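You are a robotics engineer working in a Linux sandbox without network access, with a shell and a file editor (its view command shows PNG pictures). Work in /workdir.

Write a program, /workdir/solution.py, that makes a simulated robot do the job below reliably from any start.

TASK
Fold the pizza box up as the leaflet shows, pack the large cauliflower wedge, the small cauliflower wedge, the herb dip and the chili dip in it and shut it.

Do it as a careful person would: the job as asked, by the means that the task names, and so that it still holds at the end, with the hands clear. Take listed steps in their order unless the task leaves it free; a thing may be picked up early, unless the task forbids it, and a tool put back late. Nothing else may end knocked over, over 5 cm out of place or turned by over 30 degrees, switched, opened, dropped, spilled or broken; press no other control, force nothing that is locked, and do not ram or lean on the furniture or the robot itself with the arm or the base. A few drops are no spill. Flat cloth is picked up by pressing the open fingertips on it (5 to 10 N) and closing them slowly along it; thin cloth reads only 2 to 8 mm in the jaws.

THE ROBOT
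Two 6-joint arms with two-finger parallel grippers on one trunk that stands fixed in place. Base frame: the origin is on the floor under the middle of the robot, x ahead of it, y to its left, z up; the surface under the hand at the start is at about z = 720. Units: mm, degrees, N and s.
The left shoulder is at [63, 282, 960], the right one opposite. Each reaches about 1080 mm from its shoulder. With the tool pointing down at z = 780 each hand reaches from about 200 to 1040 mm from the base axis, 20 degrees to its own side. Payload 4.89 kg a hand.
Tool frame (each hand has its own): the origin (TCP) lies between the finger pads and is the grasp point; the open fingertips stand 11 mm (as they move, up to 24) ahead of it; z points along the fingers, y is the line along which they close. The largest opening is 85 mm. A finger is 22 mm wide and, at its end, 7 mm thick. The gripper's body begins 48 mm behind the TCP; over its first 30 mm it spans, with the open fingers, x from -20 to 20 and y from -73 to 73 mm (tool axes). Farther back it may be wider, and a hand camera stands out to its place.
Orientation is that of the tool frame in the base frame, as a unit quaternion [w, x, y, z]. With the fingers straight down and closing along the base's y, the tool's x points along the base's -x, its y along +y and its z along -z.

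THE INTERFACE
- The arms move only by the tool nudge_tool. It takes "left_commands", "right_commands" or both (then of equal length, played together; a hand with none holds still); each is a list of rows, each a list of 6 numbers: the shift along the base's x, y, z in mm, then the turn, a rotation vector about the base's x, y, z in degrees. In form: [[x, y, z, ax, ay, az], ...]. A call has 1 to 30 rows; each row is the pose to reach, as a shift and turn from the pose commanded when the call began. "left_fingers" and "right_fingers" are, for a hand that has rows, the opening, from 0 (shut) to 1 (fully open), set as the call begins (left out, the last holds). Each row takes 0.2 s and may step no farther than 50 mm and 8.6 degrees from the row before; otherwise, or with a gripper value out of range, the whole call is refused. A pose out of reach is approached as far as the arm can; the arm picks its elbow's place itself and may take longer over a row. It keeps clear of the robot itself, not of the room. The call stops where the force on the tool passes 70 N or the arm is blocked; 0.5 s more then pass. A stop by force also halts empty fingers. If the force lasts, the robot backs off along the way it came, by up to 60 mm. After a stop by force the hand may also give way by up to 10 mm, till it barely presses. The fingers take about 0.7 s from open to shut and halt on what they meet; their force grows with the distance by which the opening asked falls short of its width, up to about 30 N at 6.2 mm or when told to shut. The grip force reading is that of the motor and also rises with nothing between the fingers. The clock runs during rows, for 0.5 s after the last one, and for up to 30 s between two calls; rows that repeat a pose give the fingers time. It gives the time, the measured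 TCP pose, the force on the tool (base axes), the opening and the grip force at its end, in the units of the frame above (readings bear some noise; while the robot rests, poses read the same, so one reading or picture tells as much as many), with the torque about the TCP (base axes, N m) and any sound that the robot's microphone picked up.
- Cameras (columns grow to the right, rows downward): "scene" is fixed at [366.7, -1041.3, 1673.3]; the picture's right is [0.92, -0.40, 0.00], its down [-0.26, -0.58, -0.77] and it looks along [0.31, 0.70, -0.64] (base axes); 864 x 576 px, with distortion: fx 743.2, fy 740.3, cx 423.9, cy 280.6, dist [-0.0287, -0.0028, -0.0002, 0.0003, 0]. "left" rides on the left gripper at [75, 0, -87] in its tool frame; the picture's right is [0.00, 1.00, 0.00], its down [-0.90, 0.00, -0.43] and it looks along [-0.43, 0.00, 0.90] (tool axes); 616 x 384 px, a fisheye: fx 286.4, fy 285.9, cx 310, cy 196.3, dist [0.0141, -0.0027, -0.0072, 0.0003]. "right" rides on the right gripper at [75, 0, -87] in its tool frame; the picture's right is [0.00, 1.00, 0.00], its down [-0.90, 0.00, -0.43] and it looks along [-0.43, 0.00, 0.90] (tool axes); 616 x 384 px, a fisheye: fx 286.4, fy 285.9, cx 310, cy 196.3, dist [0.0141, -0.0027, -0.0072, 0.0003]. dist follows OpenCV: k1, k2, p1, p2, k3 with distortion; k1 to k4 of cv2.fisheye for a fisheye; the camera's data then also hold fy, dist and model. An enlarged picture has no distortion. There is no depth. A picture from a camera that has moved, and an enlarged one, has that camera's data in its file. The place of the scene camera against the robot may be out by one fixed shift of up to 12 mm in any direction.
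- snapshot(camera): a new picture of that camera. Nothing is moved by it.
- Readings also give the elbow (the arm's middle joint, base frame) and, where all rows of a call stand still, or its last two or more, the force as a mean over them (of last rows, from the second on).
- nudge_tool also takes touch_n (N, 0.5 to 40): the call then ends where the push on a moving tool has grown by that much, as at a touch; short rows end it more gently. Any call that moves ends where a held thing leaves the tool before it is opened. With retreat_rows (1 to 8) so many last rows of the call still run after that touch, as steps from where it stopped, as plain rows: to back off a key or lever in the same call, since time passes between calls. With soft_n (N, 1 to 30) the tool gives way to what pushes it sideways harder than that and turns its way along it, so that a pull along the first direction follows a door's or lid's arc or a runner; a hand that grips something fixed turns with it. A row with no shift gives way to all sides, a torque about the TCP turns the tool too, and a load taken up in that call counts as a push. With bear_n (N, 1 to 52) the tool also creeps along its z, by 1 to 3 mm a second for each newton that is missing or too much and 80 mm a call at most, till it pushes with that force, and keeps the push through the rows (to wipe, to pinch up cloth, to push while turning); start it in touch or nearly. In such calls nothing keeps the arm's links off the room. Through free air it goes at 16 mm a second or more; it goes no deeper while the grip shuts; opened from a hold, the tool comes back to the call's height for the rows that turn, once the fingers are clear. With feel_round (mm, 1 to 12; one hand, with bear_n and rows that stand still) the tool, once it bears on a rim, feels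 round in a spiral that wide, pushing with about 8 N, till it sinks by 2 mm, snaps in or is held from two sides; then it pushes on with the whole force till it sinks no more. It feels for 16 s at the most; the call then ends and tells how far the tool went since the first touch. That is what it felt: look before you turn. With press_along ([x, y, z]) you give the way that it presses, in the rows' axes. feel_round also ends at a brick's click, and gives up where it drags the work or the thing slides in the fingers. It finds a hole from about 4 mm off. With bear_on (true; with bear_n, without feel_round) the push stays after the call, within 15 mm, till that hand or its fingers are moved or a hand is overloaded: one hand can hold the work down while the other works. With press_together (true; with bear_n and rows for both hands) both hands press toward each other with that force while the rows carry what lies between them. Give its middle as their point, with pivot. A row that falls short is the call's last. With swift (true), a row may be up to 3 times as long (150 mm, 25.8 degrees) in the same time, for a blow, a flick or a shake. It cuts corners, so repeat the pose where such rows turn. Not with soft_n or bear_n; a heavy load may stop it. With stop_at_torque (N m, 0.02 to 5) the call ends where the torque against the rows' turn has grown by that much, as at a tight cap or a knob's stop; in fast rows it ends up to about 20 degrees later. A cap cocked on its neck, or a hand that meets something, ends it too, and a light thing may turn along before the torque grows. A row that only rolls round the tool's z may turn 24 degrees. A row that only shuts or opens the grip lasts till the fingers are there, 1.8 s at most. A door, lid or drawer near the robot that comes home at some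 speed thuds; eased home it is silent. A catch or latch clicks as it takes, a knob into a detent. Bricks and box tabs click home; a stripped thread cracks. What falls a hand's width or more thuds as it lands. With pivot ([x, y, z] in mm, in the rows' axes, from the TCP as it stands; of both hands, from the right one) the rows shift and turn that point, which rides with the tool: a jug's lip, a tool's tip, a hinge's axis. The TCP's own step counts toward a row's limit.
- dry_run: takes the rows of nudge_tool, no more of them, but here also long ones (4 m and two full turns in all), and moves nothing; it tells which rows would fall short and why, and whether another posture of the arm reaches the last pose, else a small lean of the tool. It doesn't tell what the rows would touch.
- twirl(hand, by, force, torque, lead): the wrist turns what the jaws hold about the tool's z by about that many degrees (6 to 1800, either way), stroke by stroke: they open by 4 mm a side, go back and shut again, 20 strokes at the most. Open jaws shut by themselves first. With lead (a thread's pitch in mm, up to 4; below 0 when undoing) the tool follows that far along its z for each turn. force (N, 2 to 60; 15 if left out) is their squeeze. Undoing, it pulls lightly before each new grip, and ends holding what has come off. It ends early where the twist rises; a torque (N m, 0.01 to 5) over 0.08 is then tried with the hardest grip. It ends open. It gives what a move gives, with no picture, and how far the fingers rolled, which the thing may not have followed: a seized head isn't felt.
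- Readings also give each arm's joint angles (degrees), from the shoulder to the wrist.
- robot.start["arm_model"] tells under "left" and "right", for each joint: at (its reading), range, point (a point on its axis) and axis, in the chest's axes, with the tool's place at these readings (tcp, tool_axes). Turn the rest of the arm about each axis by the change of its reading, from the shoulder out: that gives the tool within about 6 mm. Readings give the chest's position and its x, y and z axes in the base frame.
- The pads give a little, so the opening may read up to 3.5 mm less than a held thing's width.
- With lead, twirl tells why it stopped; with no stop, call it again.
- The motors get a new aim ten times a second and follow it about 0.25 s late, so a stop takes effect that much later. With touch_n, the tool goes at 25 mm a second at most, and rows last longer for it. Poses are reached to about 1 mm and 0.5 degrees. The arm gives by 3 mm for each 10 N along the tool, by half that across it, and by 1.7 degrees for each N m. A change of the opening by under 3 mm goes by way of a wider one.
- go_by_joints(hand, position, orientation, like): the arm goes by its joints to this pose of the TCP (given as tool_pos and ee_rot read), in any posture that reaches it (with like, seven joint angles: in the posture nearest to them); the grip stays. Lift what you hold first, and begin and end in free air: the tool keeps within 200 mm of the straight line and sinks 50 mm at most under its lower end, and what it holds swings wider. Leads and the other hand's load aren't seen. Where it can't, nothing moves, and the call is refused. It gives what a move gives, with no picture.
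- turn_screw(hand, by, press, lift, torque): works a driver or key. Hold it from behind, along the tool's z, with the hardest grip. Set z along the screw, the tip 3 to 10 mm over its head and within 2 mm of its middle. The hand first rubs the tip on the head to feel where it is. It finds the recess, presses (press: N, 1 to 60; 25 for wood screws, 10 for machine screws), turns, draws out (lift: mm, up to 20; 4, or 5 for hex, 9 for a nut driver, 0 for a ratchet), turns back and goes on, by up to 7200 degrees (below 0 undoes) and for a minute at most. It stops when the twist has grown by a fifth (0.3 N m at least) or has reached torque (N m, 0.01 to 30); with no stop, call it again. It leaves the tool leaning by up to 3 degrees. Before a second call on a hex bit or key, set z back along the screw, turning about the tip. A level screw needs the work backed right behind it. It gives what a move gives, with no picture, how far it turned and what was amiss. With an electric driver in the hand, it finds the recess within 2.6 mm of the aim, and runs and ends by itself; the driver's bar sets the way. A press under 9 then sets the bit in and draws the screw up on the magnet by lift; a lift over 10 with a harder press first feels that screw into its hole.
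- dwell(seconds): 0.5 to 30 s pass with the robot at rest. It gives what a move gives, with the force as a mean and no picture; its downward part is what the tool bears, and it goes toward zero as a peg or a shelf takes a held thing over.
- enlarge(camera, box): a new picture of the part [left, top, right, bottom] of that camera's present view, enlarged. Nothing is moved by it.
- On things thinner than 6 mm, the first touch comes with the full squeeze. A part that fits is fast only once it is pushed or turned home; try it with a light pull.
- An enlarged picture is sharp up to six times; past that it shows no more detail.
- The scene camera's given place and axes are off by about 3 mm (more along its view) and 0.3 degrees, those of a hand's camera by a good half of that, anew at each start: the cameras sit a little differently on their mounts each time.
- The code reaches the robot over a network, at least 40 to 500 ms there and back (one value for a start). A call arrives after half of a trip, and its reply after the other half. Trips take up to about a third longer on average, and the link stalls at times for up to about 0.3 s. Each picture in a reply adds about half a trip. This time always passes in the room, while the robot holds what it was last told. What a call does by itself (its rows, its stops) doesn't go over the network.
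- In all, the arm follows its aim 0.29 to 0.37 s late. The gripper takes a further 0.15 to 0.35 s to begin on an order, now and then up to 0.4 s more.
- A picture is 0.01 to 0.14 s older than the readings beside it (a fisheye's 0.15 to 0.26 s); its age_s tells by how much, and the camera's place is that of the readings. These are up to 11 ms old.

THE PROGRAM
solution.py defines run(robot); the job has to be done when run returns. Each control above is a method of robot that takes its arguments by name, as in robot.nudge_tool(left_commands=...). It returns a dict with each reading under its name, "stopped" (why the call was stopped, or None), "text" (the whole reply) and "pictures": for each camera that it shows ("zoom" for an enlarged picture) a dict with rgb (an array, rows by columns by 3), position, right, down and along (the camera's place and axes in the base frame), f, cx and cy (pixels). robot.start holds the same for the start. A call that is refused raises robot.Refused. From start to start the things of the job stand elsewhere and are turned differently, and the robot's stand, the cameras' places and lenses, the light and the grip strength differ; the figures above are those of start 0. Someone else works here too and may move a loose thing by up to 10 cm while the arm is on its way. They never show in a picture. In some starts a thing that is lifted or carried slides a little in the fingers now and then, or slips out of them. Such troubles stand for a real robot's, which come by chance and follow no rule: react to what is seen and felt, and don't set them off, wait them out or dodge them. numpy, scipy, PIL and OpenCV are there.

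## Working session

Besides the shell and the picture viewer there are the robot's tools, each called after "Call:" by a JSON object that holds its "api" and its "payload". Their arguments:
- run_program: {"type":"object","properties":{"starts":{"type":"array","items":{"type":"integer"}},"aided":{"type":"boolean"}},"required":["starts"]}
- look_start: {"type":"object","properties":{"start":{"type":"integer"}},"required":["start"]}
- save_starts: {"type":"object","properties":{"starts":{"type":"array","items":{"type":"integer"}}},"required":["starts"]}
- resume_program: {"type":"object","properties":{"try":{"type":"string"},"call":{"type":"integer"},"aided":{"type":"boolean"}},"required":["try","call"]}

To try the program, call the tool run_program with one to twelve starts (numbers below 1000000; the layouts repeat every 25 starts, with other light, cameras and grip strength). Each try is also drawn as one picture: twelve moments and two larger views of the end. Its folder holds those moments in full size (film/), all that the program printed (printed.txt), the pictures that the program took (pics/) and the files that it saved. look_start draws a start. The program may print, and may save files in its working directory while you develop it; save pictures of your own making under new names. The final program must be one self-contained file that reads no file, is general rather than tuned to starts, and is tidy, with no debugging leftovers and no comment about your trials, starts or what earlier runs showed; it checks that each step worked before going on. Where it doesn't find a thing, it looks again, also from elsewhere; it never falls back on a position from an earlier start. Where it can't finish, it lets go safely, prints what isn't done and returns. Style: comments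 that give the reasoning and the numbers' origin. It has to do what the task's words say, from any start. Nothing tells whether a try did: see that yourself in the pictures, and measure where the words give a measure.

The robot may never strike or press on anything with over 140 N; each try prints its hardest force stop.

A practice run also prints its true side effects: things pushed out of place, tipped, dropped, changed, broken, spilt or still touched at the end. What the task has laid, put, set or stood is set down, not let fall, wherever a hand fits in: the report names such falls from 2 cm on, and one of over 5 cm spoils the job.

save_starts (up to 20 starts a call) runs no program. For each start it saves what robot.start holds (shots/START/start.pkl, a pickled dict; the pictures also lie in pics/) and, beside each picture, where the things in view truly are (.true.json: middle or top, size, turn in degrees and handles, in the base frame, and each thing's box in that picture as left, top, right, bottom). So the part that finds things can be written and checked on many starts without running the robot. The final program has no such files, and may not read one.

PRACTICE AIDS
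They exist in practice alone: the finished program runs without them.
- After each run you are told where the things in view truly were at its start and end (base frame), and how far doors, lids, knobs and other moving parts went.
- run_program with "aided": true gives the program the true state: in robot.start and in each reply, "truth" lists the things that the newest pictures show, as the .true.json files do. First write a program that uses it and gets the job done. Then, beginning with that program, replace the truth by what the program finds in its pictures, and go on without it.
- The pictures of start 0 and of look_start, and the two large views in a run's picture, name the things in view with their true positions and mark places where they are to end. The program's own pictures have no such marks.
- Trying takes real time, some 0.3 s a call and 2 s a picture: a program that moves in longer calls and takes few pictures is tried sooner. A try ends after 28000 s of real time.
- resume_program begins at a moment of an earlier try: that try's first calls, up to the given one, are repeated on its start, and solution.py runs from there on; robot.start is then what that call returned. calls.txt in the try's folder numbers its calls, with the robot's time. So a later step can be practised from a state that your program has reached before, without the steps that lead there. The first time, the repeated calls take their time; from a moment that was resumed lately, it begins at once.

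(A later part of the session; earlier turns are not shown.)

Call:
{"api": "run_program", "payload": {"starts": [144,123,124,125,126,127,129,130,131,132,133,142], "aided": false}}

```text
start 144: the program ran to its end; ended at 811 s after 366 calls; force stops 0; side effects: none; picture: runs/072_start144/film.png
truly, at the start (base frame, mm): pizza box middle [814.0, -38.0, 721.0], turned 174.0 degrees; large cauliflower wedge middle [979.0, 245.0, 734.0], turned -110.0 degrees; pizza box inside top [814.0, -40.0, 723.0], turned 174.0 degrees; small cauliflower wedge middle [1061.0, 213.0, 734.0], turned 70.0 degrees; herb dip middle [904.0, 316.0, 734.0], turned -110.0 degrees; chili dip middle [875.0, 239.0, 734.0], turned -110.0 degrees; pizza box right back ear middle [671.0, -155.0, 721.0], turned to 0.0 degrees (shut 90.0, open 0.0); pizza box right lid wing middle [667.0, -290.0, 721.0], turned to 0.0 degrees (shut 90.0, open 0.0); door lever middle [539.0, 622.0, 1021.0], turned to -0.0 degrees (shut 0.0, open 40.0); pizza box back wall middle [799.0, -171.0, 721.0], turned to -0.0 degrees (shut 90.0, open 0.0); pizza box lid middle [785.0, -300.0, 721.0], turned to 0.0 degrees (shut 90.0, open 0.0); pizza box right side middle [686.0, -24.0, 721.0], turned to 0.0 degrees (shut 90.0, open 0.0); pizza box lid flap middle [771.0, -423.0, 721.0], turned to 0.0 degrees (shut 90.0, open 0.0); pizza box left lid wing middle [903.0, -316.0, 721.0], turned to 0.0 degrees (shut 90.0, open 0.0); pizza box left back ear middle [928.0, -184.0, 721.0], turned to 0.0 degrees (shut 90.0, open 0.0); door middle [250.0, 622.0, 999.0], turned to 0.0 degrees (shut 0.0, open 100.0)
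truly, at the end (base frame, mm): pizza box wall top middle [730.0, 25.0, 776.0], turned to 93.6 degrees (shut 90.0, open 0.0); pizza box lid flap middle [730.0, 17.0, 752.0], turned to 87.2 degrees (shut 90.0, open 0.0); pizza box front wall middle [730.0, 29.0, 749.0], turned to 89.5 degrees (shut 90.0, open 0.0); pizza box inner wall middle [730.0, 22.0, 749.0], turned to 85.6 degrees (shut 90.0, open 0.0); pizza box back wall middle [727.0, -186.0, 749.0], turned to 87.7 degrees (shut 90.0, open 0.0); pizza box lid middle [729.0, -85.0, 776.0], turned to 92.6 degrees (shut 90.0, open 0.0); pizza box left lid wing middle [824.0, -83.0, 754.0], turned to 94.3 degrees (shut 90.0, open 0.0); pizza box left side middle [831.0, -80.0, 749.0], turned to 89.7 degrees (shut 90.0, open 0.0); pizza box right lid wing middle [633.0, -80.0, 754.0], turned to 93.7 degrees (shut 90.0, open 0.0); pizza box right side middle [627.0, -77.0, 749.0], turned to 89.7 degrees (shut 90.0, open 0.0); small sheet pan middle [974.0, 246.0, 725.0], turned -110.0 degrees; pizza box leaflet middle [1161.0, -136.0, 853.0], turned -102.0 degrees
truly, parts that move: pizza box right back ear turns from 90 (shut) to 0 (open) degrees: 0 at the start, -27.9 to 146.9 on the way, 89.5 at the end; pizza box right lid wing turns from 90 (shut) to 0 (open) degrees: 0 at the start, 0 to 159.2 on the way, 93.7 at the end; door lever turns from 0 (shut) to 40 (open) degrees: -0 at the start, -0 to -0 on the way, -0 at the end; pizza box back wall turns from 90 (shut) to 0 (open) degrees: -0 at the start, -1.3 to 90.5 on the way, 87.7 at the end; pizza box lid turns from 90 (shut) to 0 (open) degrees: 0 at the start, -0.2 to 92.6 on the way, 92.6 at the end; pizza box right side turns from 90 (shut) to 0 (open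) degrees: 0 at the start, 0 to 146.8 on the way, 89.7 at the end; pizza box lid flap turns from 90 (shut) to 0 (open) degrees: 0 at the start, 0 to 107.5 on the way, 87.2 at the end; pizza box left lid wing turns from 90 (shut) to 0 (open) degrees: 0 at the start, 0 to 160.6 on the way, 94.3 at the end
The box is folded, packed and shut.

start 123: the program ran to its end; ended at 829 s after 393 calls; force stops 0; side effects: none; picture: runs/072_start123/film.png
truly, at the start (base frame, mm): pizza box middle [730.0, -117.0, 721.0], turned 180.0 degrees; large cauliflower wedge middle [804.0, 267.0, 734.0], turned 112.0 degrees; pizza box inside top [730.0, -119.0, 723.0], turned 180.0 degrees; small cauliflower wedge middle [722.0, 236.0, 734.0], turned -68.0 degrees; herb dip middle [907.0, 265.0, 734.0], turned 112.0 degrees; chili dip middle [877.0, 341.0, 734.0], turned 112.0 degrees; pizza box right back ear middle [600.0, -249.0, 721.0], turned to 0.0 degrees (shut 90.0, open 0.0); pizza box right side middle [601.0, -116.0, 721.0], turned to 0.0 degrees (shut 90.0, open 0.0); pizza box back wall middle [729.0, -252.0, 721.0], turned to -0.0 degrees (shut 90.0, open 0.0); pizza box right lid wing middle [609.0, -383.0, 721.0], turned to 0.0 degrees (shut 90.0, open 0.0); small sheet pan middle [809.0, 270.0, 725.0], turned 112.0 degrees; door lever middle [439.0, 622.0, 1021.0], turned to -0.0 degrees (shut 0.0, open 40.0); pizza box lid middle [728.0, -381.0, 721.0], turned to 0.0 degrees (shut 90.0, open 0.0); pizza box right front ear middle [602.0, 16.0, 721.0], turned to -0.0 degrees (shut 90.0, open 0.0); pizza box front wall middle [731.0, 17.0, 721.0], turned to -0.0 degrees (shut 90.0, open 0.0); pizza box left back ear middle [858.0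, -251.0, 721.0], turned to 0.0 degrees (shut 90.0, open 0.0)
truly, at the end (base frame, mm): pizza box middle [658.0, -135.0, 721.0], turned -179.0 degrees; pizza box inside top [658.0, -137.0, 723.0], turned -179.0 degrees; pizza box wall top middle [656.0, -32.0, 776.0], turned to 92.4 degrees (shut 90.0, open 0.0); pizza box lid flap middle [656.0, -40.0, 751.0], turned to 86.9 degrees (shut 90.0, open 0.0); pizza box front wall middle [656.0, -28.0, 749.0], turned to 89.5 degrees (shut 90.0, open 0.0); pizza box inner wall middle [656.0, -35.0, 749.0], turned to 86.8 degrees (shut 90.0, open 0.0); pizza box back wall middle [660.0, -243.0, 749.0], turned to 87.8 degrees (shut 90.0, open 0.0); pizza box lid middle [658.0, -142.0, 775.0], turned to 92.8 degrees (shut 90.0, open 0.0); pizza box left lid wing middle [753.0, -137.0, 753.0], turned to 95.2 degrees (shut 90.0, open 0.0); pizza box left side middle [760.0, -133.0, 749.0], turned to 89.5 degrees (shut 90.0, open 0.0); pizza box right lid wing middle [563.0, -141.0, 753.0], turned to 94.6 degrees (shut 90.0, open 0.0); pizza box right side middle [557.0, -137.0, 749.0], turned to 89.6 degrees (shut 90.0, open 0.0); small sheet pan middle [809.0, 270.0, 725.0], turned 112.0 degrees; pizza box leaflet middle [1070.0, -252.0, 853.0], turned -99.0 degrees
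truly, parts that move: pizza box right back ear turns from 90 (shut) to 0 (open) degrees: 0 at the start, -28 to 147.5 on the way, 89.5 at the end; pizza box right side turns from 90 (shut) to 0 (open) degrees: 0 at the start, 0 to 147 on the way, 89.6 at the end; pizza box back wall turns from 90 (shut) to 0 (open) degrees: -0 at the start, -0.9 to 90.5 on the way, 87.8 at the end; pizza box right lid wing turns from 90 (shut) to 0 (open) degrees: 0 at the start, 0 to 160.9 on the way, 94.6 at the end; door lever turns from 0 (shut) to 40 (open) degrees: -0 at the start, -0 to -0 on the way, -0 at the end; pizza box lid turns from 90 (shut) to 0 (open) degrees: 0 at the start, -0.1 to 92.8 on the way, 92.8 at the end; pizza box right front ear turns from 90 (shut) to 0 (open) degrees: -0 at the start, -28 to 147.6 on the way, 89.6 at the end; pizza box front wall turns from 90 (shut) to 0 (open) degrees: -0 at the start, -0 to 90.6 on the way, 89.5 at the end
The box is folded, packed and shut.

start 124: the program ran to its end; ended at 871 s after 414 calls; force stops 1, the hardest at 70 N; side effects: none; picture: runs/072_start124/film.png
truly, at the start (base frame, mm): pizza box middle [782.0, -66.0, 721.0], turned -175.0 degrees; large cauliflower wedge middle [733.0, 271.0, 734.0], turned 80.0 degrees; pizza box inside top [782.0, -68.0, 723.0], turned -175.0 degrees; small cauliflower wedge middle [647.0, 289.0, 734.0], turned -100.0 degrees; herb dip middle [819.0, 215.0, 734.0], turned 80.0 degrees; chili dip middle [834.0, 296.0, 734.0], turned 80.0 degrees; pizza box right back ear middle [666.0, -210.0, 721.0], turned to 0.0 degrees (shut 90.0, open 0.0); pizza box right side middle [653.0, -78.0, 721.0], turned to 0.0 degrees (shut 90.0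, open 0.0); pizza box right lid wing middle [688.0, -343.0, 721.0], turned to 0.0 degrees (shut 90.0, open 0.0); pizza box back wall middle [795.0, -200.0, 721.0], turned to -0.0 degrees (shut 90.0, open 0.0); small sheet pan middle [738.0, 272.0, 725.0], turned 80.0 degrees; pizza box lid middle [806.0, -329.0, 721.0], turned to 0.0 degrees (shut 90.0, open 0.0); pizza box right front ear middle [641.0, 54.0, 721.0], turned to -0.0 degrees (shut 90.0, open 0.0); pizza box inner wall middle [764.0, 128.0, 721.0], turned to 0.0 degrees (shut 90.0, open 0.0); pizza box left back ear middle [923.0, -187.0, 721.0], turned to 0.0 degrees (shut 90.0, open 0.0); pizza box wall top middle [767.0, 98.0, 721.0], turned to -0.0 degrees (shut 90.0, open 0.0)
truly, at the end (base frame, mm): pizza box middle [653.0, -98.0, 721.0], turned -179.0 degrees; pizza box inside top [653.0, -100.0, 723.0], turned -179.0 degrees; pizza box wall top middle [651.0, 5.0, 776.0], turned to 94.4 degrees (shut 90.0, open 0.0); pizza box lid flap middle [651.0, -3.0, 751.0], turned to 86.9 degrees (shut 90.0, open 0.0); pizza box front wall middle [651.0, 8.0, 749.0], turned to 89.5 degrees (shut 90.0, open 0.0); pizza box inner wall middle [651.0, 1.0, 749.0], turned to 84.8 degrees (shut 90.0, open 0.0); pizza box back wall middle [655.0, -206.0, 749.0], turned to 87.8 degrees (shut 90.0, open 0.0); pizza box lid middle [653.0, -105.0, 775.0], turned to 92.9 degrees (shut 90.0, open 0.0); pizza box left lid wing middle [749.0, -100.0, 753.0], turned to 94.1 degrees (shut 90.0, open 0.0); pizza box left side middle [755.0, -97.0, 749.0], turned to 89.7 degrees (shut 90.0, open 0.0); pizza box right back ear middle [583.0, -203.0, 749.0], turned to 89.5 degrees (shut 90.0, open 0.0); pizza box right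 lid wing middle [558.0, -104.0, 753.0], turned to 93.9 degrees (shut 90.0, open 0.0); pizza box right side middle [551.0, -100.0, 749.0], turned to 89.7 degrees (shut 90.0, open 0.0); small sheet pan middle [738.0, 272.0, 725.0], turned 80.0 degrees; pizza box leaflet middle [1082.0, -181.0, 853.0], turned -98.0 degrees
truly, parts that move: pizza box right back ear turns from 90 (shut) to 0 (open) degrees: 0 at the start, -29.6 to 146.6 on the way, 89.5 at the end; pizza box right side turns from 90 (shut) to 0 (open) degrees: 0 at the start, 0 to 147.4 on the way, 89.7 at the end; pizza box right lid wing turns from 90 (shut) to 0 (open) degrees: 0 at the start, 0 to 159.6 on the way, 93.9 at the end; pizza box back wall turns from 90 (shut) to 0 (open) degrees: -0 at the start, -1.2 to 90.5 on the way, 87.8 at the end; pizza box lid turns from 90 (shut) to 0 (open) degrees: 0 at the start, -0.2 to 92.9 on the way, 92.9 at the end; pizza box right front ear turns from 90 (shut) to 0 (open) degrees: -0 at the start, -29.7 to 146 on the way, 89.6 at the end; pizza box inner wall turns from 90 (shut) to 0 (open) degrees: 0 at the start, 0 to 108 on the way, 84.8 at the end; pizza box left back ear turns from 90 (shut) to 0 (open) degrees: 0 at the start, -27.9 to 145.2 on the way, 89.5 at the end
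Could not fold the sides up: stopped in row 3 (left hand): the force on the tool passed its limit at 70 N (the readings are from after the stop); the commanded pose is now the measured one.
The box is folded, packed and shut.

start 125: the program ran to its end; ended at 815 s after 364 calls; force stops 0; side effects: none; picture: runs/072_start125/film.png
truly, at the start (base frame, mm): pizza box middle [728.0, -59.0, 721.0], turned 179.0 degrees; large cauliflower wedge middle [940.0, 280.0, 734.0], turned -74.0 degrees; pizza box inside top [728.0, -61.0, 723.0], turned 179.0 degrees; small cauliflower wedge middle [1025.0, 302.0, 734.0], turned 106.0 degrees; herb dip middle [837.0, 293.0, 734.0], turned -74.0 degrees; chili dip middle [859.0, 214.0, 734.0], turned -74.0 degrees; pizza box right back ear middle [597.0, -191.0, 721.0], turned to 0.0 degrees (shut 90.0, open 0.0); pizza box back wall middle [726.0, -193.0, 721.0], turned to -0.0 degrees (shut 90.0, open 0.0); pizza box right side middle [599.0, -58.0, 721.0], turned to 0.0 degrees (shut 90.0, open 0.0); pizza box right lid wing middle [606.0, -325.0, 721.0], turned to 0.0 degrees (shut 90.0, open 0.0); pizza box lid middle [725.0, -322.0, 721.0], turned to 0.0 degrees (shut 90.0, open 0.0); door lever middle [439.0, 622.0, 1021.0], turned to -0.0 degrees (shut 0.0, open 40.0); pizza box left back ear middle [855.0, -193.0, 721.0], turned to 0.0 degrees (shut 90.0, open 0.0); pizza box left side middle [857.0, -60.0, 721.0], turned to 0.0 degrees (shut 90.0, open 0.0); pizza box left lid wing middle [844.0, -327.0, 721.0], turned to 0.0 degrees (shut 90.0, open 0.0); pizza box right front ear middle [600.0, 75.0, 721.0], turned to -0.0 degrees (shut 90.0, open 0.0)
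truly, at the end (base frame, mm): pizza box middle [654.0, -90.0, 721.0], turned -180.0 degrees; pizza box wall top middle [653.0, 13.0, 776.0], turned to 93.4 degrees (shut 90.0, open 0.0); pizza box lid flap middle [653.0, 5.0, 752.0], turned to 87.2 degrees (shut 90.0, open 0.0); pizza box front wall middle [653.0, 17.0, 749.0], turned to 89.5 degrees (shut 90.0, open 0.0); pizza box inner wall middle [653.0, 9.0, 749.0], turned to 85.9 degrees (shut 90.0, open 0.0); pizza box back wall middle [654.0, -198.0, 749.0], turned to 87.7 degrees (shut 90.0, open 0.0); pizza box lid middle [654.0, -97.0, 776.0], turned to 92.6 degrees (shut 90.0, open 0.0); pizza box right front ear middle [581.0, 13.0, 749.0], turned to 89.6 degrees (shut 90.0, open 0.0); pizza box left side middle [755.0, -89.0, 749.0], turned to 89.7 degrees (shut 90.0, open 0.0); pizza box right lid wing middle [558.0, -94.0, 754.0], turned to 94.1 degrees (shut 90.0, open 0.0); pizza box right side middle [552.0, -91.0, 749.0], turned to 89.7 degrees (shut 90.0, open 0.0); pizza box leaflet middle [1021.0, -322.0, 853.0], turned -93.0 degrees; small sheet pan middle [934.0, 277.0, 725.0], turned -74.0 degrees
truly, parts that move: pizza box right back ear turns from 90 (shut) to 0 (open) degrees: 0 at the start, -27.9 to 147.7 on the way, 89.5 at the end; pizza box back wall turns from 90 (shut) to 0 (open) degrees: -0 at the start, -1.1 to 90.5 on the way, 87.7 at the end; pizza box right side turns from 90 (shut) to 0 (open) degrees: 0 at the start, 0 to 146.9 on the way, 89.7 at the end; pizza box right lid wing turns from 90 (shut) to 0 (open) degrees: 0 at the start, 0 to 159.7 on the way, 94.1 at the end; pizza box lid turns from 90 (shut) to 0 (open) degrees: 0 at the start, -0.2 to 92.6 on the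 way, 92.6 at the end; door lever turns from 0 (shut) to 40 (open) degrees: -0 at the start, -0 to -0 on the way, -0 at the end; pizza box left back ear turns from 90 (shut) to 0 (open) degrees: 0 at the start, -26 to 147 on the way, 89.5 at the end; pizza box left side turns from 90 (shut) to 0 (open) degrees: 0 at the start, 0 to 145.7 on the way, 89.7 at the end
The box is folded, packed and shut.

start 126: the program ran to its end; ended at 892 s after 361 calls; force stops 0; side effects: none; picture: runs/072_start126/film.png
truly, at the start (base frame, mm): pizza box middle [736.0, -64.0, 721.0], turned 175.0 degrees; large cauliflower wedge middle [775.0, 293.0, 734.0], turned -76.0 degrees; pizza box inside top [736.0, -66.0, 723.0], turned 175.0 degrees; small cauliflower wedge middle [861.0, 312.0, 734.0], turned 104.0 degrees; herb dip middle [673.0, 309.0, 734.0], turned -76.0 degrees; chili dip middle [693.0, 229.0, 734.0], turned -76.0 degrees; door lever middle [489.0, 622.0, 1021.0], turned to -0.0 degrees (shut 0.0, open 40.0); pizza box right side middle [608.0, -52.0, 721.0], turned to -0.0 degrees (shut 90.0, open 0.0); pizza box right back ear middle [596.0, -184.0, 721.0], turned to 0.0 degrees (shut 90.0, open 0.0); small sheet pan middle [770.0, 291.0, 725.0], turned -76.0 degrees; pizza box back wall middle [724.0, -198.0, 721.0], turned to -0.0 degrees (shut 90.0, open 0.0); pizza box right front ear middle [620.0, 80.0, 721.0], turned to -0.0 degrees (shut 90.0, open 0.0); pizza box right lid wing middle [594.0, -319.0, 721.0], turned to 0.0 degrees (shut 90.0, open 0.0); door middle [200.0, 622.0, 999.0], turned to 0.0 degrees (shut 0.0, open 100.0); pizza box front wall middle [749.0, 70.0, 721.0], turned to -0.0 degrees (shut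 90.0, open 0.0); pizza box lid middle [712.0, -326.0, 721.0], turned to 0.0 degrees (shut 90.0, open 0.0)
truly, at the end (base frame, mm): pizza box wall top middle [702.0, 12.0, 776.0], turned to 94.4 degrees (shut 90.0, open 0.0); pizza box lid flap middle [702.0, 3.0, 752.0], turned to 87.2 degrees (shut 90.0, open 0.0); pizza box front wall middle [702.0, 15.0, 749.0], turned to 89.5 degrees (shut 90.0, open 0.0); pizza box inner wall middle [702.0, 8.0, 749.0], turned to 84.9 degrees (shut 90.0, open 0.0); pizza box back wall middle [702.0, -200.0, 749.0], turned to 87.7 degrees (shut 90.0, open 0.0); pizza box lid middle [702.0, -99.0, 776.0], turned to 92.6 degrees (shut 90.0, open 0.0); pizza box left lid wing middle [796.0, -95.0, 754.0], turned to 96.6 degrees (shut 90.0, open 0.0); pizza box left side middle [803.0, -92.0, 749.0], turned to 89.7 degrees (shut 90.0, open 0.0); pizza box right lid wing middle [606.0, -95.0, 754.0], turned to 94.6 degrees (shut 90.0, open 0.0); pizza box right side middle [600.0, -92.0, 749.0], turned to 89.7 degrees (shut 90.0, open 0.0); small sheet pan middle [770.0, 291.0, 725.0], turned -76.0 degrees; pizza box leaflet middle [1075.0, -126.0, 853.0], turned -95.0 degrees
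truly, parts that move: door lever turns from 0 (shut) to 40 (open) degrees: -0 at the start, -0 to -0 on the way, -0 at the end; pizza box right side turns from 90 (shut) to 0 (open) degrees: -0 at the start, -0 to 146.8 on the way, 89.7 at the end; pizza box right back ear turns from 90 (shut) to 0 (open) degrees: 0 at the start, -27.9 to 144.3 on the way, 89.5 at the end; pizza box back wall turns from 90 (shut) to 0 (open) degrees: -0 at the start, -1.8 to 90.5 on the way, 87.7 at the end; pizza box right front ear turns from 90 (shut) to 0 (open) degrees: -0 at the start, -27.9 to 149.4 on the way, 89.6 at the end; pizza box right lid wing turns from 90 (shut) to 0 (open) degrees: 0 at the start, 0 to 160.4 on the way, 94.6 at the end; door turns from 0 (shut) to 100 (open) degrees: 0 at the start, 0 to 0 on the way, 0 at the end; pizza box front wall turns from 90 (shut) to 0 (open) degrees: -0 at the start, -0 to 90.5 on the way, 89.5 at the end
Could not pack the chili dip: it has been moved.
The box is folded, packed and shut.

start 127: the program ran to its end; ended at 905 s after 361 calls; force stops 0; side effects: none; picture: runs/072_start127/film.png
truly, at the start (base frame, mm): pizza box middle [724.0, -69.0, 721.0], turned -180.0 degrees; large cauliflower wedge middle [861.0, 253.0, 734.0], turned 82.0 degrees; pizza box inside top [724.0, -70.0, 723.0], turned -180.0 degrees; small cauliflower wedge middle [774.0, 267.0, 734.0], turned -98.0 degrees; herb dip middle [949.0, 201.0, 734.0], turned 82.0 degrees; chili dip middle [961.0, 282.0, 734.0], turned 82.0 degrees; pizza box right back ear middle [596.0, -202.0, 721.0], turned to 0.0 degrees (shut 90.0, open 0.0); pizza box right side middle [595.0, -70.0, 721.0], turned to 0.0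 degrees (shut 90.0, open 0.0); pizza box back wall middle [725.0, -203.0, 721.0], turned to -0.0 degrees (shut 90.0, open 0.0); pizza box inner wall middle [723.0, 127.0, 721.0], turned to 0.0 degrees (shut 90.0, open 0.0); pizza box right lid wing middle [607.0, -336.0, 721.0], turned to 0.0 degrees (shut 90.0, open 0.0); pizza box right front ear middle [594.0, 63.0, 721.0], turned to -0.0 degrees (shut 90.0, open 0.0); pizza box wall top middle [723.0, 97.0, 721.0], turned to -0.0 degrees (shut 90.0, open 0.0); pizza box lid middle [726.0, -332.0, 721.0], turned to 0.0 degrees (shut 90.0, open 0.0); door lever middle [439.0, 622.0, 1021.0], turned to -0.0 degrees (shut 0.0, open 40.0); pizza box front wall middle [723.0, 66.0, 721.0], turned to -0.0 degrees (shut 90.0, open 0.0)
truly, at the end (base frame, mm): pizza box middle [657.0, -99.0, 721.0], turned 180.0 degrees; pizza box wall top middle [658.0, 4.0, 776.0], turned to 93.5 degrees (shut 90.0, open 0.0); pizza box lid flap middle [658.0, -4.0, 753.0], turned to 87.3 degrees (shut 90.0, open 0.0); pizza box front wall middle [658.0, 8.0, 749.0], turned to 89.5 degrees (shut 90.0, open 0.0); pizza box inner wall middle [658.0, 1.0, 749.0], turned to 85.7 degrees (shut 90.0, open 0.0); pizza box back wall middle [657.0, -207.0, 749.0], turned to 87.7 degrees (shut 90.0, open 0.0); pizza box lid middle [657.0, -106.0, 776.0], turned to 92.4 degrees (shut 90.0, open 0.0); pizza box left side middle [759.0, -100.0, 749.0], turned to 89.6 degrees (shut 90.0, open 0.0); pizza box right lid wing middle [562.0, -102.0, 754.0], turned to 93.7 degrees (shut 90.0, open 0.0); pizza box right side middle [556.0, -99.0, 749.0], turned to 89.6 degrees (shut 90.0, open 0.0); small sheet pan middle [866.0, 254.0, 725.0], turned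 82.0 degrees; pizza box leaflet middle [1080.0, -145.0, 853.0], turned -83.0 degrees
truly, parts that move: pizza box right back ear turns from 90 (shut) to 0 (open) degrees: 0 at the start, -27.9 to 146.7 on the way, 89.5 at the end; pizza box right side turns from 90 (shut) to 0 (open) degrees: 0 at the start, 0 to 146.8 on the way, 89.6 at the end; pizza box back wall turns from 90 (shut) to 0 (open) degrees: -0 at the start, -2 to 90.5 on the way, 87.7 at the end; pizza box inner wall turns from 90 (shut) to 0 (open) degrees: 0 at the start, 0 to 108.3 on the way, 85.7 at the end; pizza box right lid wing turns from 90 (shut) to 0 (open) degrees: 0 at the start, 0 to 158.8 on the way, 93.7 at the end; pizza box right front ear turns from 90 (shut) to 0 (open) degrees: -0 at the start, -27.9 to 147.8 on the way, 89.6 at the end; pizza box wall top turns from 90 (shut) to 0 (open) degrees: -0 at the start, -0 to 97.3 on the way, 93.5 at the end; pizza box lid turns from 90 (shut) to 0 (open) degrees: 0 at the start, -0.1 to 92.4 on the way, 92.4 at the end
The box is folded, packed and shut.

start 129: the program ran to its end; ended at 840 s after 357 calls; force stops 0; side effects: none; picture: runs/072_start129/film.png
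truly, at the start (base frame, mm): pizza box middle [739.0, -22.0, 721.0], turned -175.0 degrees; large cauliflower wedge middle [879.0, 301.0, 734.0], turned 70.0 degrees; pizza box inside top [739.0, -24.0, 723.0], turned -175.0 degrees; small cauliflower wedge middle [797.0, 332.0, 734.0], turned -110.0 degrees; herb dip middle [955.0, 231.0, 734.0], turned 70.0 degrees; chili dip middle [983.0, 309.0, 734.0], turned 70.0 degrees; pizza box right back ear middle [622.0, -166.0, 721.0], turned to 0.0 degrees (shut 90.0, open 0.0); pizza box right side middle [610.0, -34.0, 721.0], turned to 0.0 degrees (shut 90.0, open 0.0); pizza box back wall middle [751.0, -156.0, 721.0], turned to -0.0 degrees (shut 90.0, open 0.0); pizza box right lid wing middle [645.0, -299.0, 721.0], turned to 0.0 degrees (shut 90.0, open 0.0); pizza box lid middle [763.0, -285.0, 721.0], turned to 0.0 degrees (shut 90.0, open 0.0); pizza box inner wall middle [721.0, 172.0, 721.0], turned to 0.0 degrees (shut 90.0, open 0.0); pizza box right front ear middle [598.0, 98.0, 721.0], turned to -0.0 degrees (shut 90.0, open 0.0); pizza box wall top middle [724.0, 142.0, 721.0], turned to -0.0 degrees (shut 90.0, open 0.0); pizza box front wall middle [726.0, 111.0, 721.0], turned to -0.0 degrees (shut 90.0, open 0.0); pizza box left back ear middle [879.0, -143.0, 721.0], turned to 0.0 degrees (shut 90.0, open 0.0)
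truly, at the end (base frame, mm): pizza box inside top [709.0, -77.0, 723.0], turned 180.0 degrees; pizza box wall top middle [709.0, 28.0, 776.0], turned to 94.4 degrees (shut 90.0, open 0.0); pizza box lid flap middle [709.0, 20.0, 752.0], turned to 87.1 degrees (shut 90.0, open 0.0); pizza box front wall middle [709.0, 32.0, 749.0], turned to 89.5 degrees (shut 90.0, open 0.0); pizza box inner wall middle [709.0, 25.0, 749.0], turned to 84.9 degrees (shut 90.0, open 0.0); pizza box back wall middle [709.0, -183.0, 749.0], turned to 87.7 degrees (shut 90.0, open 0.0); pizza box lid middle [709.0, -82.0, 776.0], turned to 92.7 degrees (shut 90.0, open 0.0); pizza box left lid wing middle [805.0, -79.0, 754.0], turned to 93.9 degrees (shut 90.0, open 0.0); pizza box left side middle [811.0, -75.0, 749.0], turned to 89.7 degrees (shut 90.0, open 0.0); pizza box right lid wing middle [614.0, -78.0, 754.0], turned to 93.7 degrees (shut 90.0, open 0.0); pizza box right side middle [608.0, -75.0, 749.0], turned to 89.7 degrees (shut 90.0, open 0.0); small sheet pan middle [884.0, 300.0, 725.0], turned 70.0 degrees; pizza box leaflet middle [1106.0, -167.0, 853.0], turned -78.0 degrees
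truly, parts that move: pizza box right back ear turns from 90 (shut) to 0 (open) degrees: 0 at the start, -27.9 to 146.2 on the way, 89.5 at the end; pizza box right side turns from 90 (shut) to 0 (open) degrees: 0 at the start, 0 to 146.7 on the way, 89.7 at the end; pizza box back wall turns from 90 (shut) to 0 (open) degrees: -0 at the start, -0.9 to 90.5 on the way, 87.7 at the end; pizza box right lid wing turns from 90 (shut) to 0 (open) degrees: 0 at the start, 0 to 159.1 on the way, 93.7 at the end; pizza box lid turns from 90 (shut) to 0 (open) degrees: 0 at the start, -0.2 to 92.7 on the way, 92.7 at the end; pizza box inner wall turns from 90 (shut) to 0 (open) degrees: 0 at the start, 0 to 108.2 on the way, 84.9 at the end; pizza box right front ear turns from 90 (shut) to 0 (open) degrees: -0 at the start, -27.9 to 146.8 on the way, 89.6 at the end; pizza box wall top turns from 90 (shut) to 0 (open) degrees: -0 at the start, -0 to 97 on the way, 94.4 at the end
The box is folded, packed and shut.

start 130: the program ran to its end; ended at 818 s after 365 calls; force stops 0; side effects: none; picture: runs/072_start130/film.png
truly, at the start (base frame, mm): pizza box middle [741.0, -101.0, 721.0], turned -176.0 degrees; large cauliflower wedge middle [821.0, 224.0, 734.0], turned -95.0 degrees; pizza box inside top [741.0, -103.0, 723.0], turned -176.0 degrees; small cauliflower wedge middle [909.0, 215.0, 734.0], turned 85.0 degrees; herb dip middle [730.0, 271.0, 734.0], turned -95.0 degrees; chili dip middle [723.0, 189.0, 734.0], turned -95.0 degrees; pizza box right back ear middle [621.0, -241.0, 721.0], turned to 0.0 degrees (shut 90.0, open 0.0); pizza box right side middle [612.0, -109.0, 721.0], turned to 0.0 degrees (shut 90.0,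 open 0.0); pizza box back wall middle [750.0, -235.0, 721.0], turned to -0.0 degrees (shut 90.0, open 0.0); pizza box right lid wing middle [639.0, -375.0, 721.0], turned to 0.0 degrees (shut 90.0, open 0.0); pizza box right front ear middle [604.0, 23.0, 721.0], turned to -0.0 degrees (shut 90.0, open 0.0); pizza box lid middle [758.0, -364.0, 721.0], turned to 0.0 degrees (shut 90.0, open 0.0); pizza box front wall middle [733.0, 33.0, 721.0], turned to -0.0 degrees (shut 90.0, open 0.0); pizza box left back ear middle [878.0, -225.0, 721.0], turned to 0.0 degrees (shut 90.0, open 0.0); pizza box wall top middle [731.0, 64.0, 721.0], turned to -0.0 degrees (shut 90.0, open 0.0); pizza box left side middle [870.0, -93.0, 721.0], turned to 0.0 degrees (shut 90.0, open 0.0)
truly, at the end (base frame, mm): pizza box middle [709.0, -135.0, 721.0], turned -179.0 degrees; pizza box wall top middle [708.0, -32.0, 776.0], turned to 94.1 degrees (shut 90.0, open 0.0); pizza box lid flap middle [708.0, -40.0, 752.0], turned to 87.1 degrees (shut 90.0, open 0.0); pizza box front wall middle [708.0, -28.0, 749.0], turned to 89.5 degrees (shut 90.0, open 0.0); pizza box inner wall middle [708.0, -35.0, 749.0], turned to 85.2 degrees (shut 90.0, open 0.0); pizza box back wall middle [711.0, -243.0, 749.0], turned to 87.7 degrees (shut 90.0, open 0.0); pizza box lid middle [709.0, -142.0, 776.0], turned to 92.7 degrees (shut 90.0, open 0.0); pizza box left lid wing middle [805.0, -137.0, 754.0], turned to 93.6 degrees (shut 90.0, open 0.0); pizza box left side middle [811.0, -134.0, 749.0], turned to 89.7 degrees (shut 90.0, open 0.0); pizza box right lid wing middle [614.0, -140.0, 754.0], turned to 93.4 degrees (shut 90.0, open 0.0); pizza box right side middle [608.0, -137.0,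 749.0], turned to 89.7 degrees (shut 90.0, open 0.0); small sheet pan middle [816.0, 223.0, 725.0], turned -95.0 degrees; pizza box leaflet middle [1089.0, -280.0, 853.0], turned -100.0 degrees
truly, parts that move: pizza box right back ear turns from 90 (shut) to 0 (open) degrees: 0 at the start, -27.9 to 146 on the way, 89.5 at the end; pizza box right side turns from 90 (shut) to 0 (open) degrees: 0 at the start, 0 to 146.7 on the way, 89.7 at the end; pizza box back wall turns from 90 (shut) to 0 (open) degrees: -0 at the start, -0.9 to 90.5 on the way, 87.7 at the end; pizza box right lid wing turns from 90 (shut) to 0 (open) degrees: 0 at the start, 0 to 158.5 on the way, 93.4 at the end; pizza box right front ear turns from 90 (shut) to 0 (open) degrees: -0 at the start, -27.9 to 145.3 on the way, 89.6 at the end; pizza box lid turns from 90 (shut) to 0 (open) degrees: 0 at the start, -0.2 to 92.7 on the way, 92.7 at the end; pizza box front wall turns from 90 (shut) to 0 (open) degrees: -0 at the start, -0 to 90.6 on the way, 89.5 at the end; pizza box left back ear turns from 90 (shut) to 0 (open) degrees: 0 at the start, -28.2 to 144.8 on the way, 89.5 at the end
The box is folded, packed and shut.

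start 131: the program ran to its end; ended at 809 s after 343 calls; force stops 0; side effects: none; picture: runs/072_start131/film.png
truly, at the start (base frame, mm): pizza box middle [736.0, -89.0, 721.0], turned 173.0 degrees; large cauliflower wedge middle [830.0, 229.0, 734.0], turned -89.0 degrees; pizza box inside top [736.0, -91.0, 723.0], turned 173.0 degrees; small cauliflower wedge middle [918.0, 229.0, 734.0], turned 91.0 degrees; herb dip middle [734.0, 267.0, 734.0], turned -89.0 degrees; chili dip middle [736.0, 185.0, 734.0], turned -89.0 degrees; pizza box right back ear middle [592.0, -206.0, 721.0], turned to 0.0 degrees (shut 90.0, open 0.0); pizza box back wall middle [720.0, -223.0, 721.0], turned to -0.0 degrees (shut 90.0, open 0.0); pizza box right side middle [607.0, -74.0, 721.0], turned to -0.0 degrees (shut 90.0, open 0.0); door lever middle [489.0, 622.0, 1021.0], turned to -0.0 degrees (shut 0.0, open 40.0); pizza box right lid wing middle [586.0, -341.0, 721.0], turned to 0.0 degrees (shut 90.0, open 0.0); small sheet pan middle [825.0, 228.0, 725.0], turned -89.0 degrees; pizza box lid middle [705.0, -351.0, 721.0], turned to 0.0 degrees (shut 90.0, open 0.0); pizza box left back ear middle [848.0, -236.0, 721.0], turned to 0.0 degrees (shut 90.0, open 0.0); pizza box inner wall middle [759.0, 105.0, 721.0], turned to 0.0 degrees (shut 90.0, open 0.0); pizza box left side middle [864.0, -104.0, 721.0], turned to 0.0 degrees (shut 90.0, open 0.0)
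truly, at the end (base frame, mm): pizza box wall top middle [712.0, -14.0, 776.0], turned to 94.4 degrees (shut 90.0, open 0.0); pizza box lid flap middle [712.0, -23.0, 751.0], turned to 87.0 degrees (shut 90.0, open 0.0); pizza box front wall middle [712.0, -11.0, 749.0], turned to 89.5 degrees (shut 90.0, open 0.0); pizza box inner wall middle [712.0, -18.0, 749.0], turned to 84.8 degrees (shut 90.0, open 0.0); pizza box back wall middle [708.0, -226.0, 749.0], turned to 87.8 degrees (shut 90.0, open 0.0); pizza box lid middle [710.0, -125.0, 776.0], turned to 92.8 degrees (shut 90.0, open 0.0); pizza box left lid wing middle [805.0, -124.0, 754.0], turned to 94.4 degrees (shut 90.0, open 0.0); pizza box left side middle [812.0, -120.0, 749.0], turned to 89.7 degrees (shut 90.0, open 0.0); pizza box right back ear middle [636.0, -220.0, 749.0], turned to 89.5 degrees (shut 90.0, open 0.0); pizza box right lid wing middle [614.0, -119.0, 754.0], turned to 93.8 degrees (shut 90.0, open 0.0); pizza box right side middle [608.0, -116.0, 749.0], turned to 89.7 degrees (shut 90.0, open 0.0); small sheet pan middle [825.0, 228.0, 725.0], turned -89.0 degrees; pizza box leaflet middle [1114.0, -197.0, 853.0], turned -93.0 degrees
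truly, parts that move: pizza box right back ear turns from 90 (shut) to 0 (open) degrees: 0 at the start, -27.9 to 143.8 on the way, 89.5 at the end; pizza box back wall turns from 90 (shut) to 0 (open) degrees: -0 at the start, -1.1 to 90.5 on the way, 87.8 at the end; pizza box right side turns from 90 (shut) to 0 (open) degrees: -0 at the start, -0 to 146.9 on the way, 89.7 at the end; door lever turns from 0 (shut) to 40 (open) degrees: -0 at the start, -0 to -0 on the way, -0 at the end; pizza box right lid wing turns from 90 (shut) to 0 (open) degrees: 0 at the start, 0 to 159 on the way, 93.8 at the end; pizza box lid turns from 90 (shut) to 0 (open) degrees: 0 at the start, -0.2 to 92.8 on the way, 92.8 at the end; pizza box left back ear turns from 90 (shut) to 0 (open) degrees: 0 at the start, -27.9 to 144.5 on the way, 89.5 at the end; pizza box inner wall turns from 90 (shut) to 0 (open) degrees: 0 at the start, 0 to 108.5 on the way, 84.8 at the end
The box is folded, packed and shut.

start 132: the program ran to its end; ended at 853 s after 349 calls; force stops 0; side effects: none; picture: runs/072_start132/film.png
truly, at the start (base frame, mm): pizza box middle [800.0, -81.0, 721.0], turned 164.0 degrees; large cauliflower wedge middle [888.0, 281.0, 734.0], turned -76.0 degrees; pizza box inside top [799.0, -83.0, 723.0], turned 164.0 degrees; small cauliflower wedge middle [974.0, 300.0, 734.0], turned 104.0 degrees; herb dip middle [786.0, 297.0, 734.0], turned -76.0 degrees; chili dip middle [805.0, 217.0, 734.0], turned -76.0 degrees; pizza box right back ear middle [640.0, -175.0, 721.0], turned to 0.0 degrees (shut 90.0, open 0.0); pizza box right lid wing middle [613.0, -307.0, 721.0], turned to 0.0 degrees (shut 90.0, open 0.0); pizza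 box back wall middle [764.0, -211.0, 721.0], turned to -0.0 degrees (shut 90.0, open 0.0); pizza box lid middle [729.0, -335.0, 721.0], turned to 0.0 degrees (shut 90.0, open 0.0); door lever middle [539.0, 622.0, 1021.0], turned to -0.0 degrees (shut 0.0, open 40.0); pizza box right side middle [675.0, -47.0, 721.0], turned to 0.0 degrees (shut 90.0, open 0.0); pizza box left lid wing middle [843.0, -371.0, 721.0], turned to 0.0 degrees (shut 90.0, open 0.0); pizza box lid flap middle [696.0, -455.0, 721.0], turned to 0.0 degrees (shut 90.0, open 0.0); pizza box left back ear middle [888.0, -244.0, 721.0], turned to 0.0 degrees (shut 90.0, open 0.0); pizza box right front ear middle [711.0, 81.0, 721.0], turned to -0.0 degrees (shut 90.0, open 0.0)
truly, at the end (base frame, mm): pizza box wall top middle [734.0, -11.0, 776.0], turned to 94.3 degrees (shut 90.0, open 0.0); pizza box lid flap middle [734.0, -19.0, 752.0], turned to 87.1 degrees (shut 90.0, open 0.0); pizza box front wall middle [734.0, -7.0, 749.0], turned to 89.5 degrees (shut 90.0, open 0.0); pizza box inner wall middle [734.0, -14.0, 749.0], turned to 84.9 degrees (shut 90.0, open 0.0); pizza box back wall middle [728.0, -222.0, 749.0], turned to 87.7 degrees (shut 90.0, open 0.0); pizza box lid middle [730.0, -121.0, 776.0], turned to 92.7 degrees (shut 90.0, open 0.0); pizza box left side middle [832.0, -117.0, 749.0], turned to 89.7 degrees (shut 90.0, open 0.0); pizza box right lid wing middle [635.0, -115.0, 754.0], turned to 93.9 degrees (shut 90.0, open 0.0); pizza box right side middle [629.0, -111.0, 749.0], turned to 89.7 degrees (shut 90.0, open 0.0); small sheet pan middle [883.0, 279.0, 725.0], turned -76.0 degrees
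truly, parts that move: pizza box right back ear turns from 90 (shut) to 0 (open) degrees: 0 at the start, -27.8 to 146.9 on the way, 89.5 at the end; pizza box right lid wing turns from 90 (shut) to 0 (open) degrees: 0 at the start, 0 to 159.2 on the way, 93.9 at the end; pizza box back wall turns from 90 (shut) to 0 (open) degrees: -0 at the start, -1.2 to 90.5 on the way, 87.7 at the end; pizza box lid turns from 90 (shut) to 0 (open) degrees: 0 at the start, -0.2 to 92.7 on the way, 92.7 at the end; door lever turns from 0 (shut) to 40 (open) degrees: -0 at the start, -0 to -0 on the way, -0 at the end; pizza box right side turns from 90 (shut) to 0 (open) degrees: 0 at the start, 0 to 146.3 on the way, 89.7 at the end; pizza box left lid wing turns from 90 (shut) to 0 (open) degrees: 0 at the start, 0 to 160.8 on the way, 94.7 at the end; pizza box lid flap turns from 90 (shut) to 0 (open) degrees: 0 at the start, 0 to 103 on the way, 87.1 at the end
The box is folded, packed and shut.

start 133: the program ran to its end; ended at 890 s after 356 calls; force stops 0; side effects: none; picture: runs/072_start133/film.png
truly, at the start (base frame, mm): pizza box middle [807.0, 50.0, 721.0], turned 164.0 degrees; large cauliflower wedge middle [875.0, 363.0, 734.0], turned 87.0 degrees; pizza box inside top [807.0, 48.0, 723.0], turned 164.0 degrees; small cauliflower wedge middle [787.0, 369.0, 734.0], turned -93.0 degrees; herb dip middle [968.0, 319.0, 734.0], turned 87.0 degrees; chili dip middle [972.0, 400.0, 734.0], turned 87.0 degrees; pizza box right back ear middle [647.0, -42.0, 721.0], turned to 0.0 degrees (shut 90.0, open 0.0); pizza box right lid wing middle [620.0, -174.0, 721.0], turned to 0.0 degrees (shut 90.0, open 0.0); pizza box back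 wall middle [771.0, -79.0, 721.0], turned to -0.0 degrees (shut 90.0, open 0.0); pizza box right side middle [683.0, 85.0, 721.0], turned to 0.0 degrees (shut 90.0, open 0.0); pizza box lid middle [735.0, -203.0, 721.0], turned to 0.0 degrees (shut 90.0, open 0.0); pizza box lid flap middle [701.0, -323.0, 721.0], turned to 0.0 degrees (shut 90.0, open 0.0); door lever middle [539.0, 722.0, 1021.0], turned to -0.0 degrees (shut 0.0, open 40.0); pizza box right front ear middle [720.0, 213.0, 721.0], turned to -0.0 degrees (shut 90.0, open 0.0); pizza box left lid wing middle [849.0, -240.0, 721.0], turned to 0.0 degrees (shut 90.0, open 0.0); pizza box left back ear middle [895.0, -113.0, 721.0], turned to 0.0 degrees (shut 90.0, open 0.0)
truly, at the end (base frame, mm): pizza box wall top middle [728.0, 31.0, 776.0], turned to 94.3 degrees (shut 90.0, open 0.0); pizza box lid flap middle [728.0, 23.0, 752.0], turned to 87.0 degrees (shut 90.0, open 0.0); pizza box front wall middle [728.0, 34.0, 749.0], turned to 89.5 degrees (shut 90.0, open 0.0); pizza box inner wall middle [728.0, 27.0, 749.0], turned to 84.9 degrees (shut 90.0, open 0.0); pizza box back wall middle [726.0, -180.0, 749.0], turned to 87.7 degrees (shut 90.0, open 0.0); pizza box lid middle [727.0, -80.0, 776.0], turned to 92.7 degrees (shut 90.0, open 0.0); pizza box left lid wing middle [823.0, -77.0, 754.0], turned to 94.4 degrees (shut 90.0, open 0.0); pizza box left side middle [829.0, -73.0, 749.0], turned to 89.7 degrees (shut 90.0, open 0.0); pizza box right lid wing middle [632.0, -75.0, 754.0], turned to 93.9 degrees (shut 90.0, open 0.0); pizza box right side middle [626.0, -72.0, 749.0], turned to 89.7 degrees (shut 90.0, open 0.0); small sheet pan middle [880.0, 364.0, 725.0], turned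 87.0 degrees; pizza box leaflet middle [1155.0, -61.0, 853.0], turned -95.0 degrees
truly, parts that move: pizza box right back ear turns from 90 (shut) to 0 (open) degrees: 0 at the start, -25.5 to 145.7 on the way, 89.5 at the end; pizza box right lid wing turns from 90 (shut) to 0 (open) degrees: 0 at the start, 0 to 158.9 on the way, 93.9 at the end; pizza box back wall turns from 90 (shut) to 0 (open) degrees: -0 at the start, -2.7 to 90.5 on the way, 87.7 at the end; pizza box right side turns from 90 (shut) to 0 (open) degrees: 0 at the start, 0 to 145.5 on the way, 89.7 at the end; pizza box lid turns from 90 (shut) to 0 (open) degrees: 0 at the start, -0.2 to 92.7 on the way, 92.7 at the end; pizza box lid flap turns from 90 (shut) to 0 (open) degrees: 0 at the start, 0 to 104.8 on the way, 87 at the end; door lever turns from 0 (shut) to 40 (open) degrees: -0 at the start, -0 to -0 on the way, -0 at the end; pizza box right front ear turns from 90 (shut) to 0 (open) degrees: -0 at the start, -25.6 to 148.5 on the way, 89.6 at the end
Could not pack the herb dip: it has been moved.
The box is folded, packed and shut.

start 142: the program ran to its end; ended at 835 s after 382 calls; force stops 0; side effects: none; picture: runs/072_start142/film.png
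truly, at the start (base frame, mm): pizza box middle [768.0, -71.0, 721.0], turned 169.0 degrees; large cauliflower wedge middle [914.0, 214.0, 734.0], turned -104.0 degrees; pizza box inside top [768.0, -73.0, 723.0], turned 169.0 degrees; small cauliflower wedge middle [999.0, 190.0, 734.0], turned 76.0 degrees; herb dip middle [832.0, 276.0, 734.0], turned -104.0 degrees; chili dip middle [812.0, 197.0, 734.0], turned -104.0 degrees; pizza box right back ear middle [616.0, -177.0, 721.0], turned to 0.0 degrees (shut 90.0, open 0.0); pizza box right lid wing middle [600.0, -310.0, 721.0], turned to 0.0 degrees (shut 90.0, open 0.0); pizza box right side middle [642.0, -46.0, 721.0], turned to 0.0 degrees (shut 90.0, open 0.0); pizza box back wall middle [743.0, -203.0, 721.0], turned to -0.0 degrees (shut 90.0, open 0.0); door lever middle [489.0, 622.0, 1021.0], turned to -0.0 degrees (shut 0.0, open 40.0); pizza box lid middle [718.0, -330.0, 721.0], turned to 0.0 degrees (shut 90.0, open 0.0); pizza box right front ear middle [667.0, 84.0, 721.0], turned to -0.0 degrees (shut 90.0, open 0.0); pizza box left back ear middle [870.0, -226.0, 721.0], turned to 0.0 degrees (shut 90.0, open 0.0); pizza box lid flap middle [694.0, -452.0, 721.0], turned to 0.0 degrees (shut 90.0, open 0.0); pizza box inner wall middle [806.0, 121.0, 721.0], turned to 0.0 degrees (shut 90.0, open 0.0)
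truly, at the end (base frame, mm): pizza box wall top middle [715.0, 6.0, 776.0], turned to 94.4 degrees (shut 90.0, open 0.0); pizza box lid flap middle [714.0, -2.0, 752.0], turned to 87.1 degrees (shut 90.0, open 0.0); pizza box front wall middle [715.0, 9.0, 749.0], turned to 89.5 degrees (shut 90.0, open 0.0); pizza box inner wall middle [715.0, 2.0, 749.0], turned to 84.9 degrees (shut 90.0, open 0.0); pizza box back wall middle [709.0, -205.0, 749.0], turned to 87.7 degrees (shut 90.0, open 0.0); pizza box lid middle [712.0, -104.0, 776.0], turned to 92.7 degrees (shut 90.0, open 0.0); pizza box left lid wing middle [807.0, -103.0, 754.0], turned to 93.4 degrees (shut 90.0, open 0.0); pizza box left side middle [814.0, -100.0, 749.0], turned to 89.7 degrees (shut 90.0, open 0.0); pizza box right lid wing middle [615.0, -98.0, 754.0], turned to 91.3 degrees (shut 90.0, open 0.0); pizza box right side middle [610.0, -95.0, 749.0], turned to 89.7 degrees (shut 90.0, open 0.0); small sheet pan middle [909.0, 214.0, 725.0], turned -104.0 degrees; pizza box leaflet middle [1118.0, -276.0, 853.0], turned -74.0 degrees
truly, parts that move: pizza box right back ear turns from 90 (shut) to 0 (open) degrees: 0 at the start, -29.9 to 147.6 on the way, 89.5 at the end; pizza box right lid wing turns from 90 (shut) to 0 (open) degrees: 0 at the start, 0 to 155.4 on the way, 91.3 at the end; pizza box right side turns from 90 (shut) to 0 (open) degrees: 0 at the start, 0 to 147.4 on the way, 89.7 at the end; pizza box back wall turns from 90 (shut) to 0 (open) degrees: -0 at the start, -1.8 to 90.5 on the way, 87.7 at the end; door lever turns from 0 (shut) to 40 (open) degrees: -0 at the start, -0 to -0 on the way, -0 at the end; pizza box lid turns from 90 (shut) to 0 (open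) degrees: 0 at the start, -0.2 to 92.7 on the way, 92.7 at the end; pizza box right front ear turns from 90 (shut) to 0 (open) degrees: -0 at the start, -29.9 to 146 on the way, 89.6 at the end; pizza box left back ear turns from 90 (shut) to 0 (open) degrees: 0 at the start, -28 to 146 on the way, 89.5 at the end
The box is folded, packed and shut.
```

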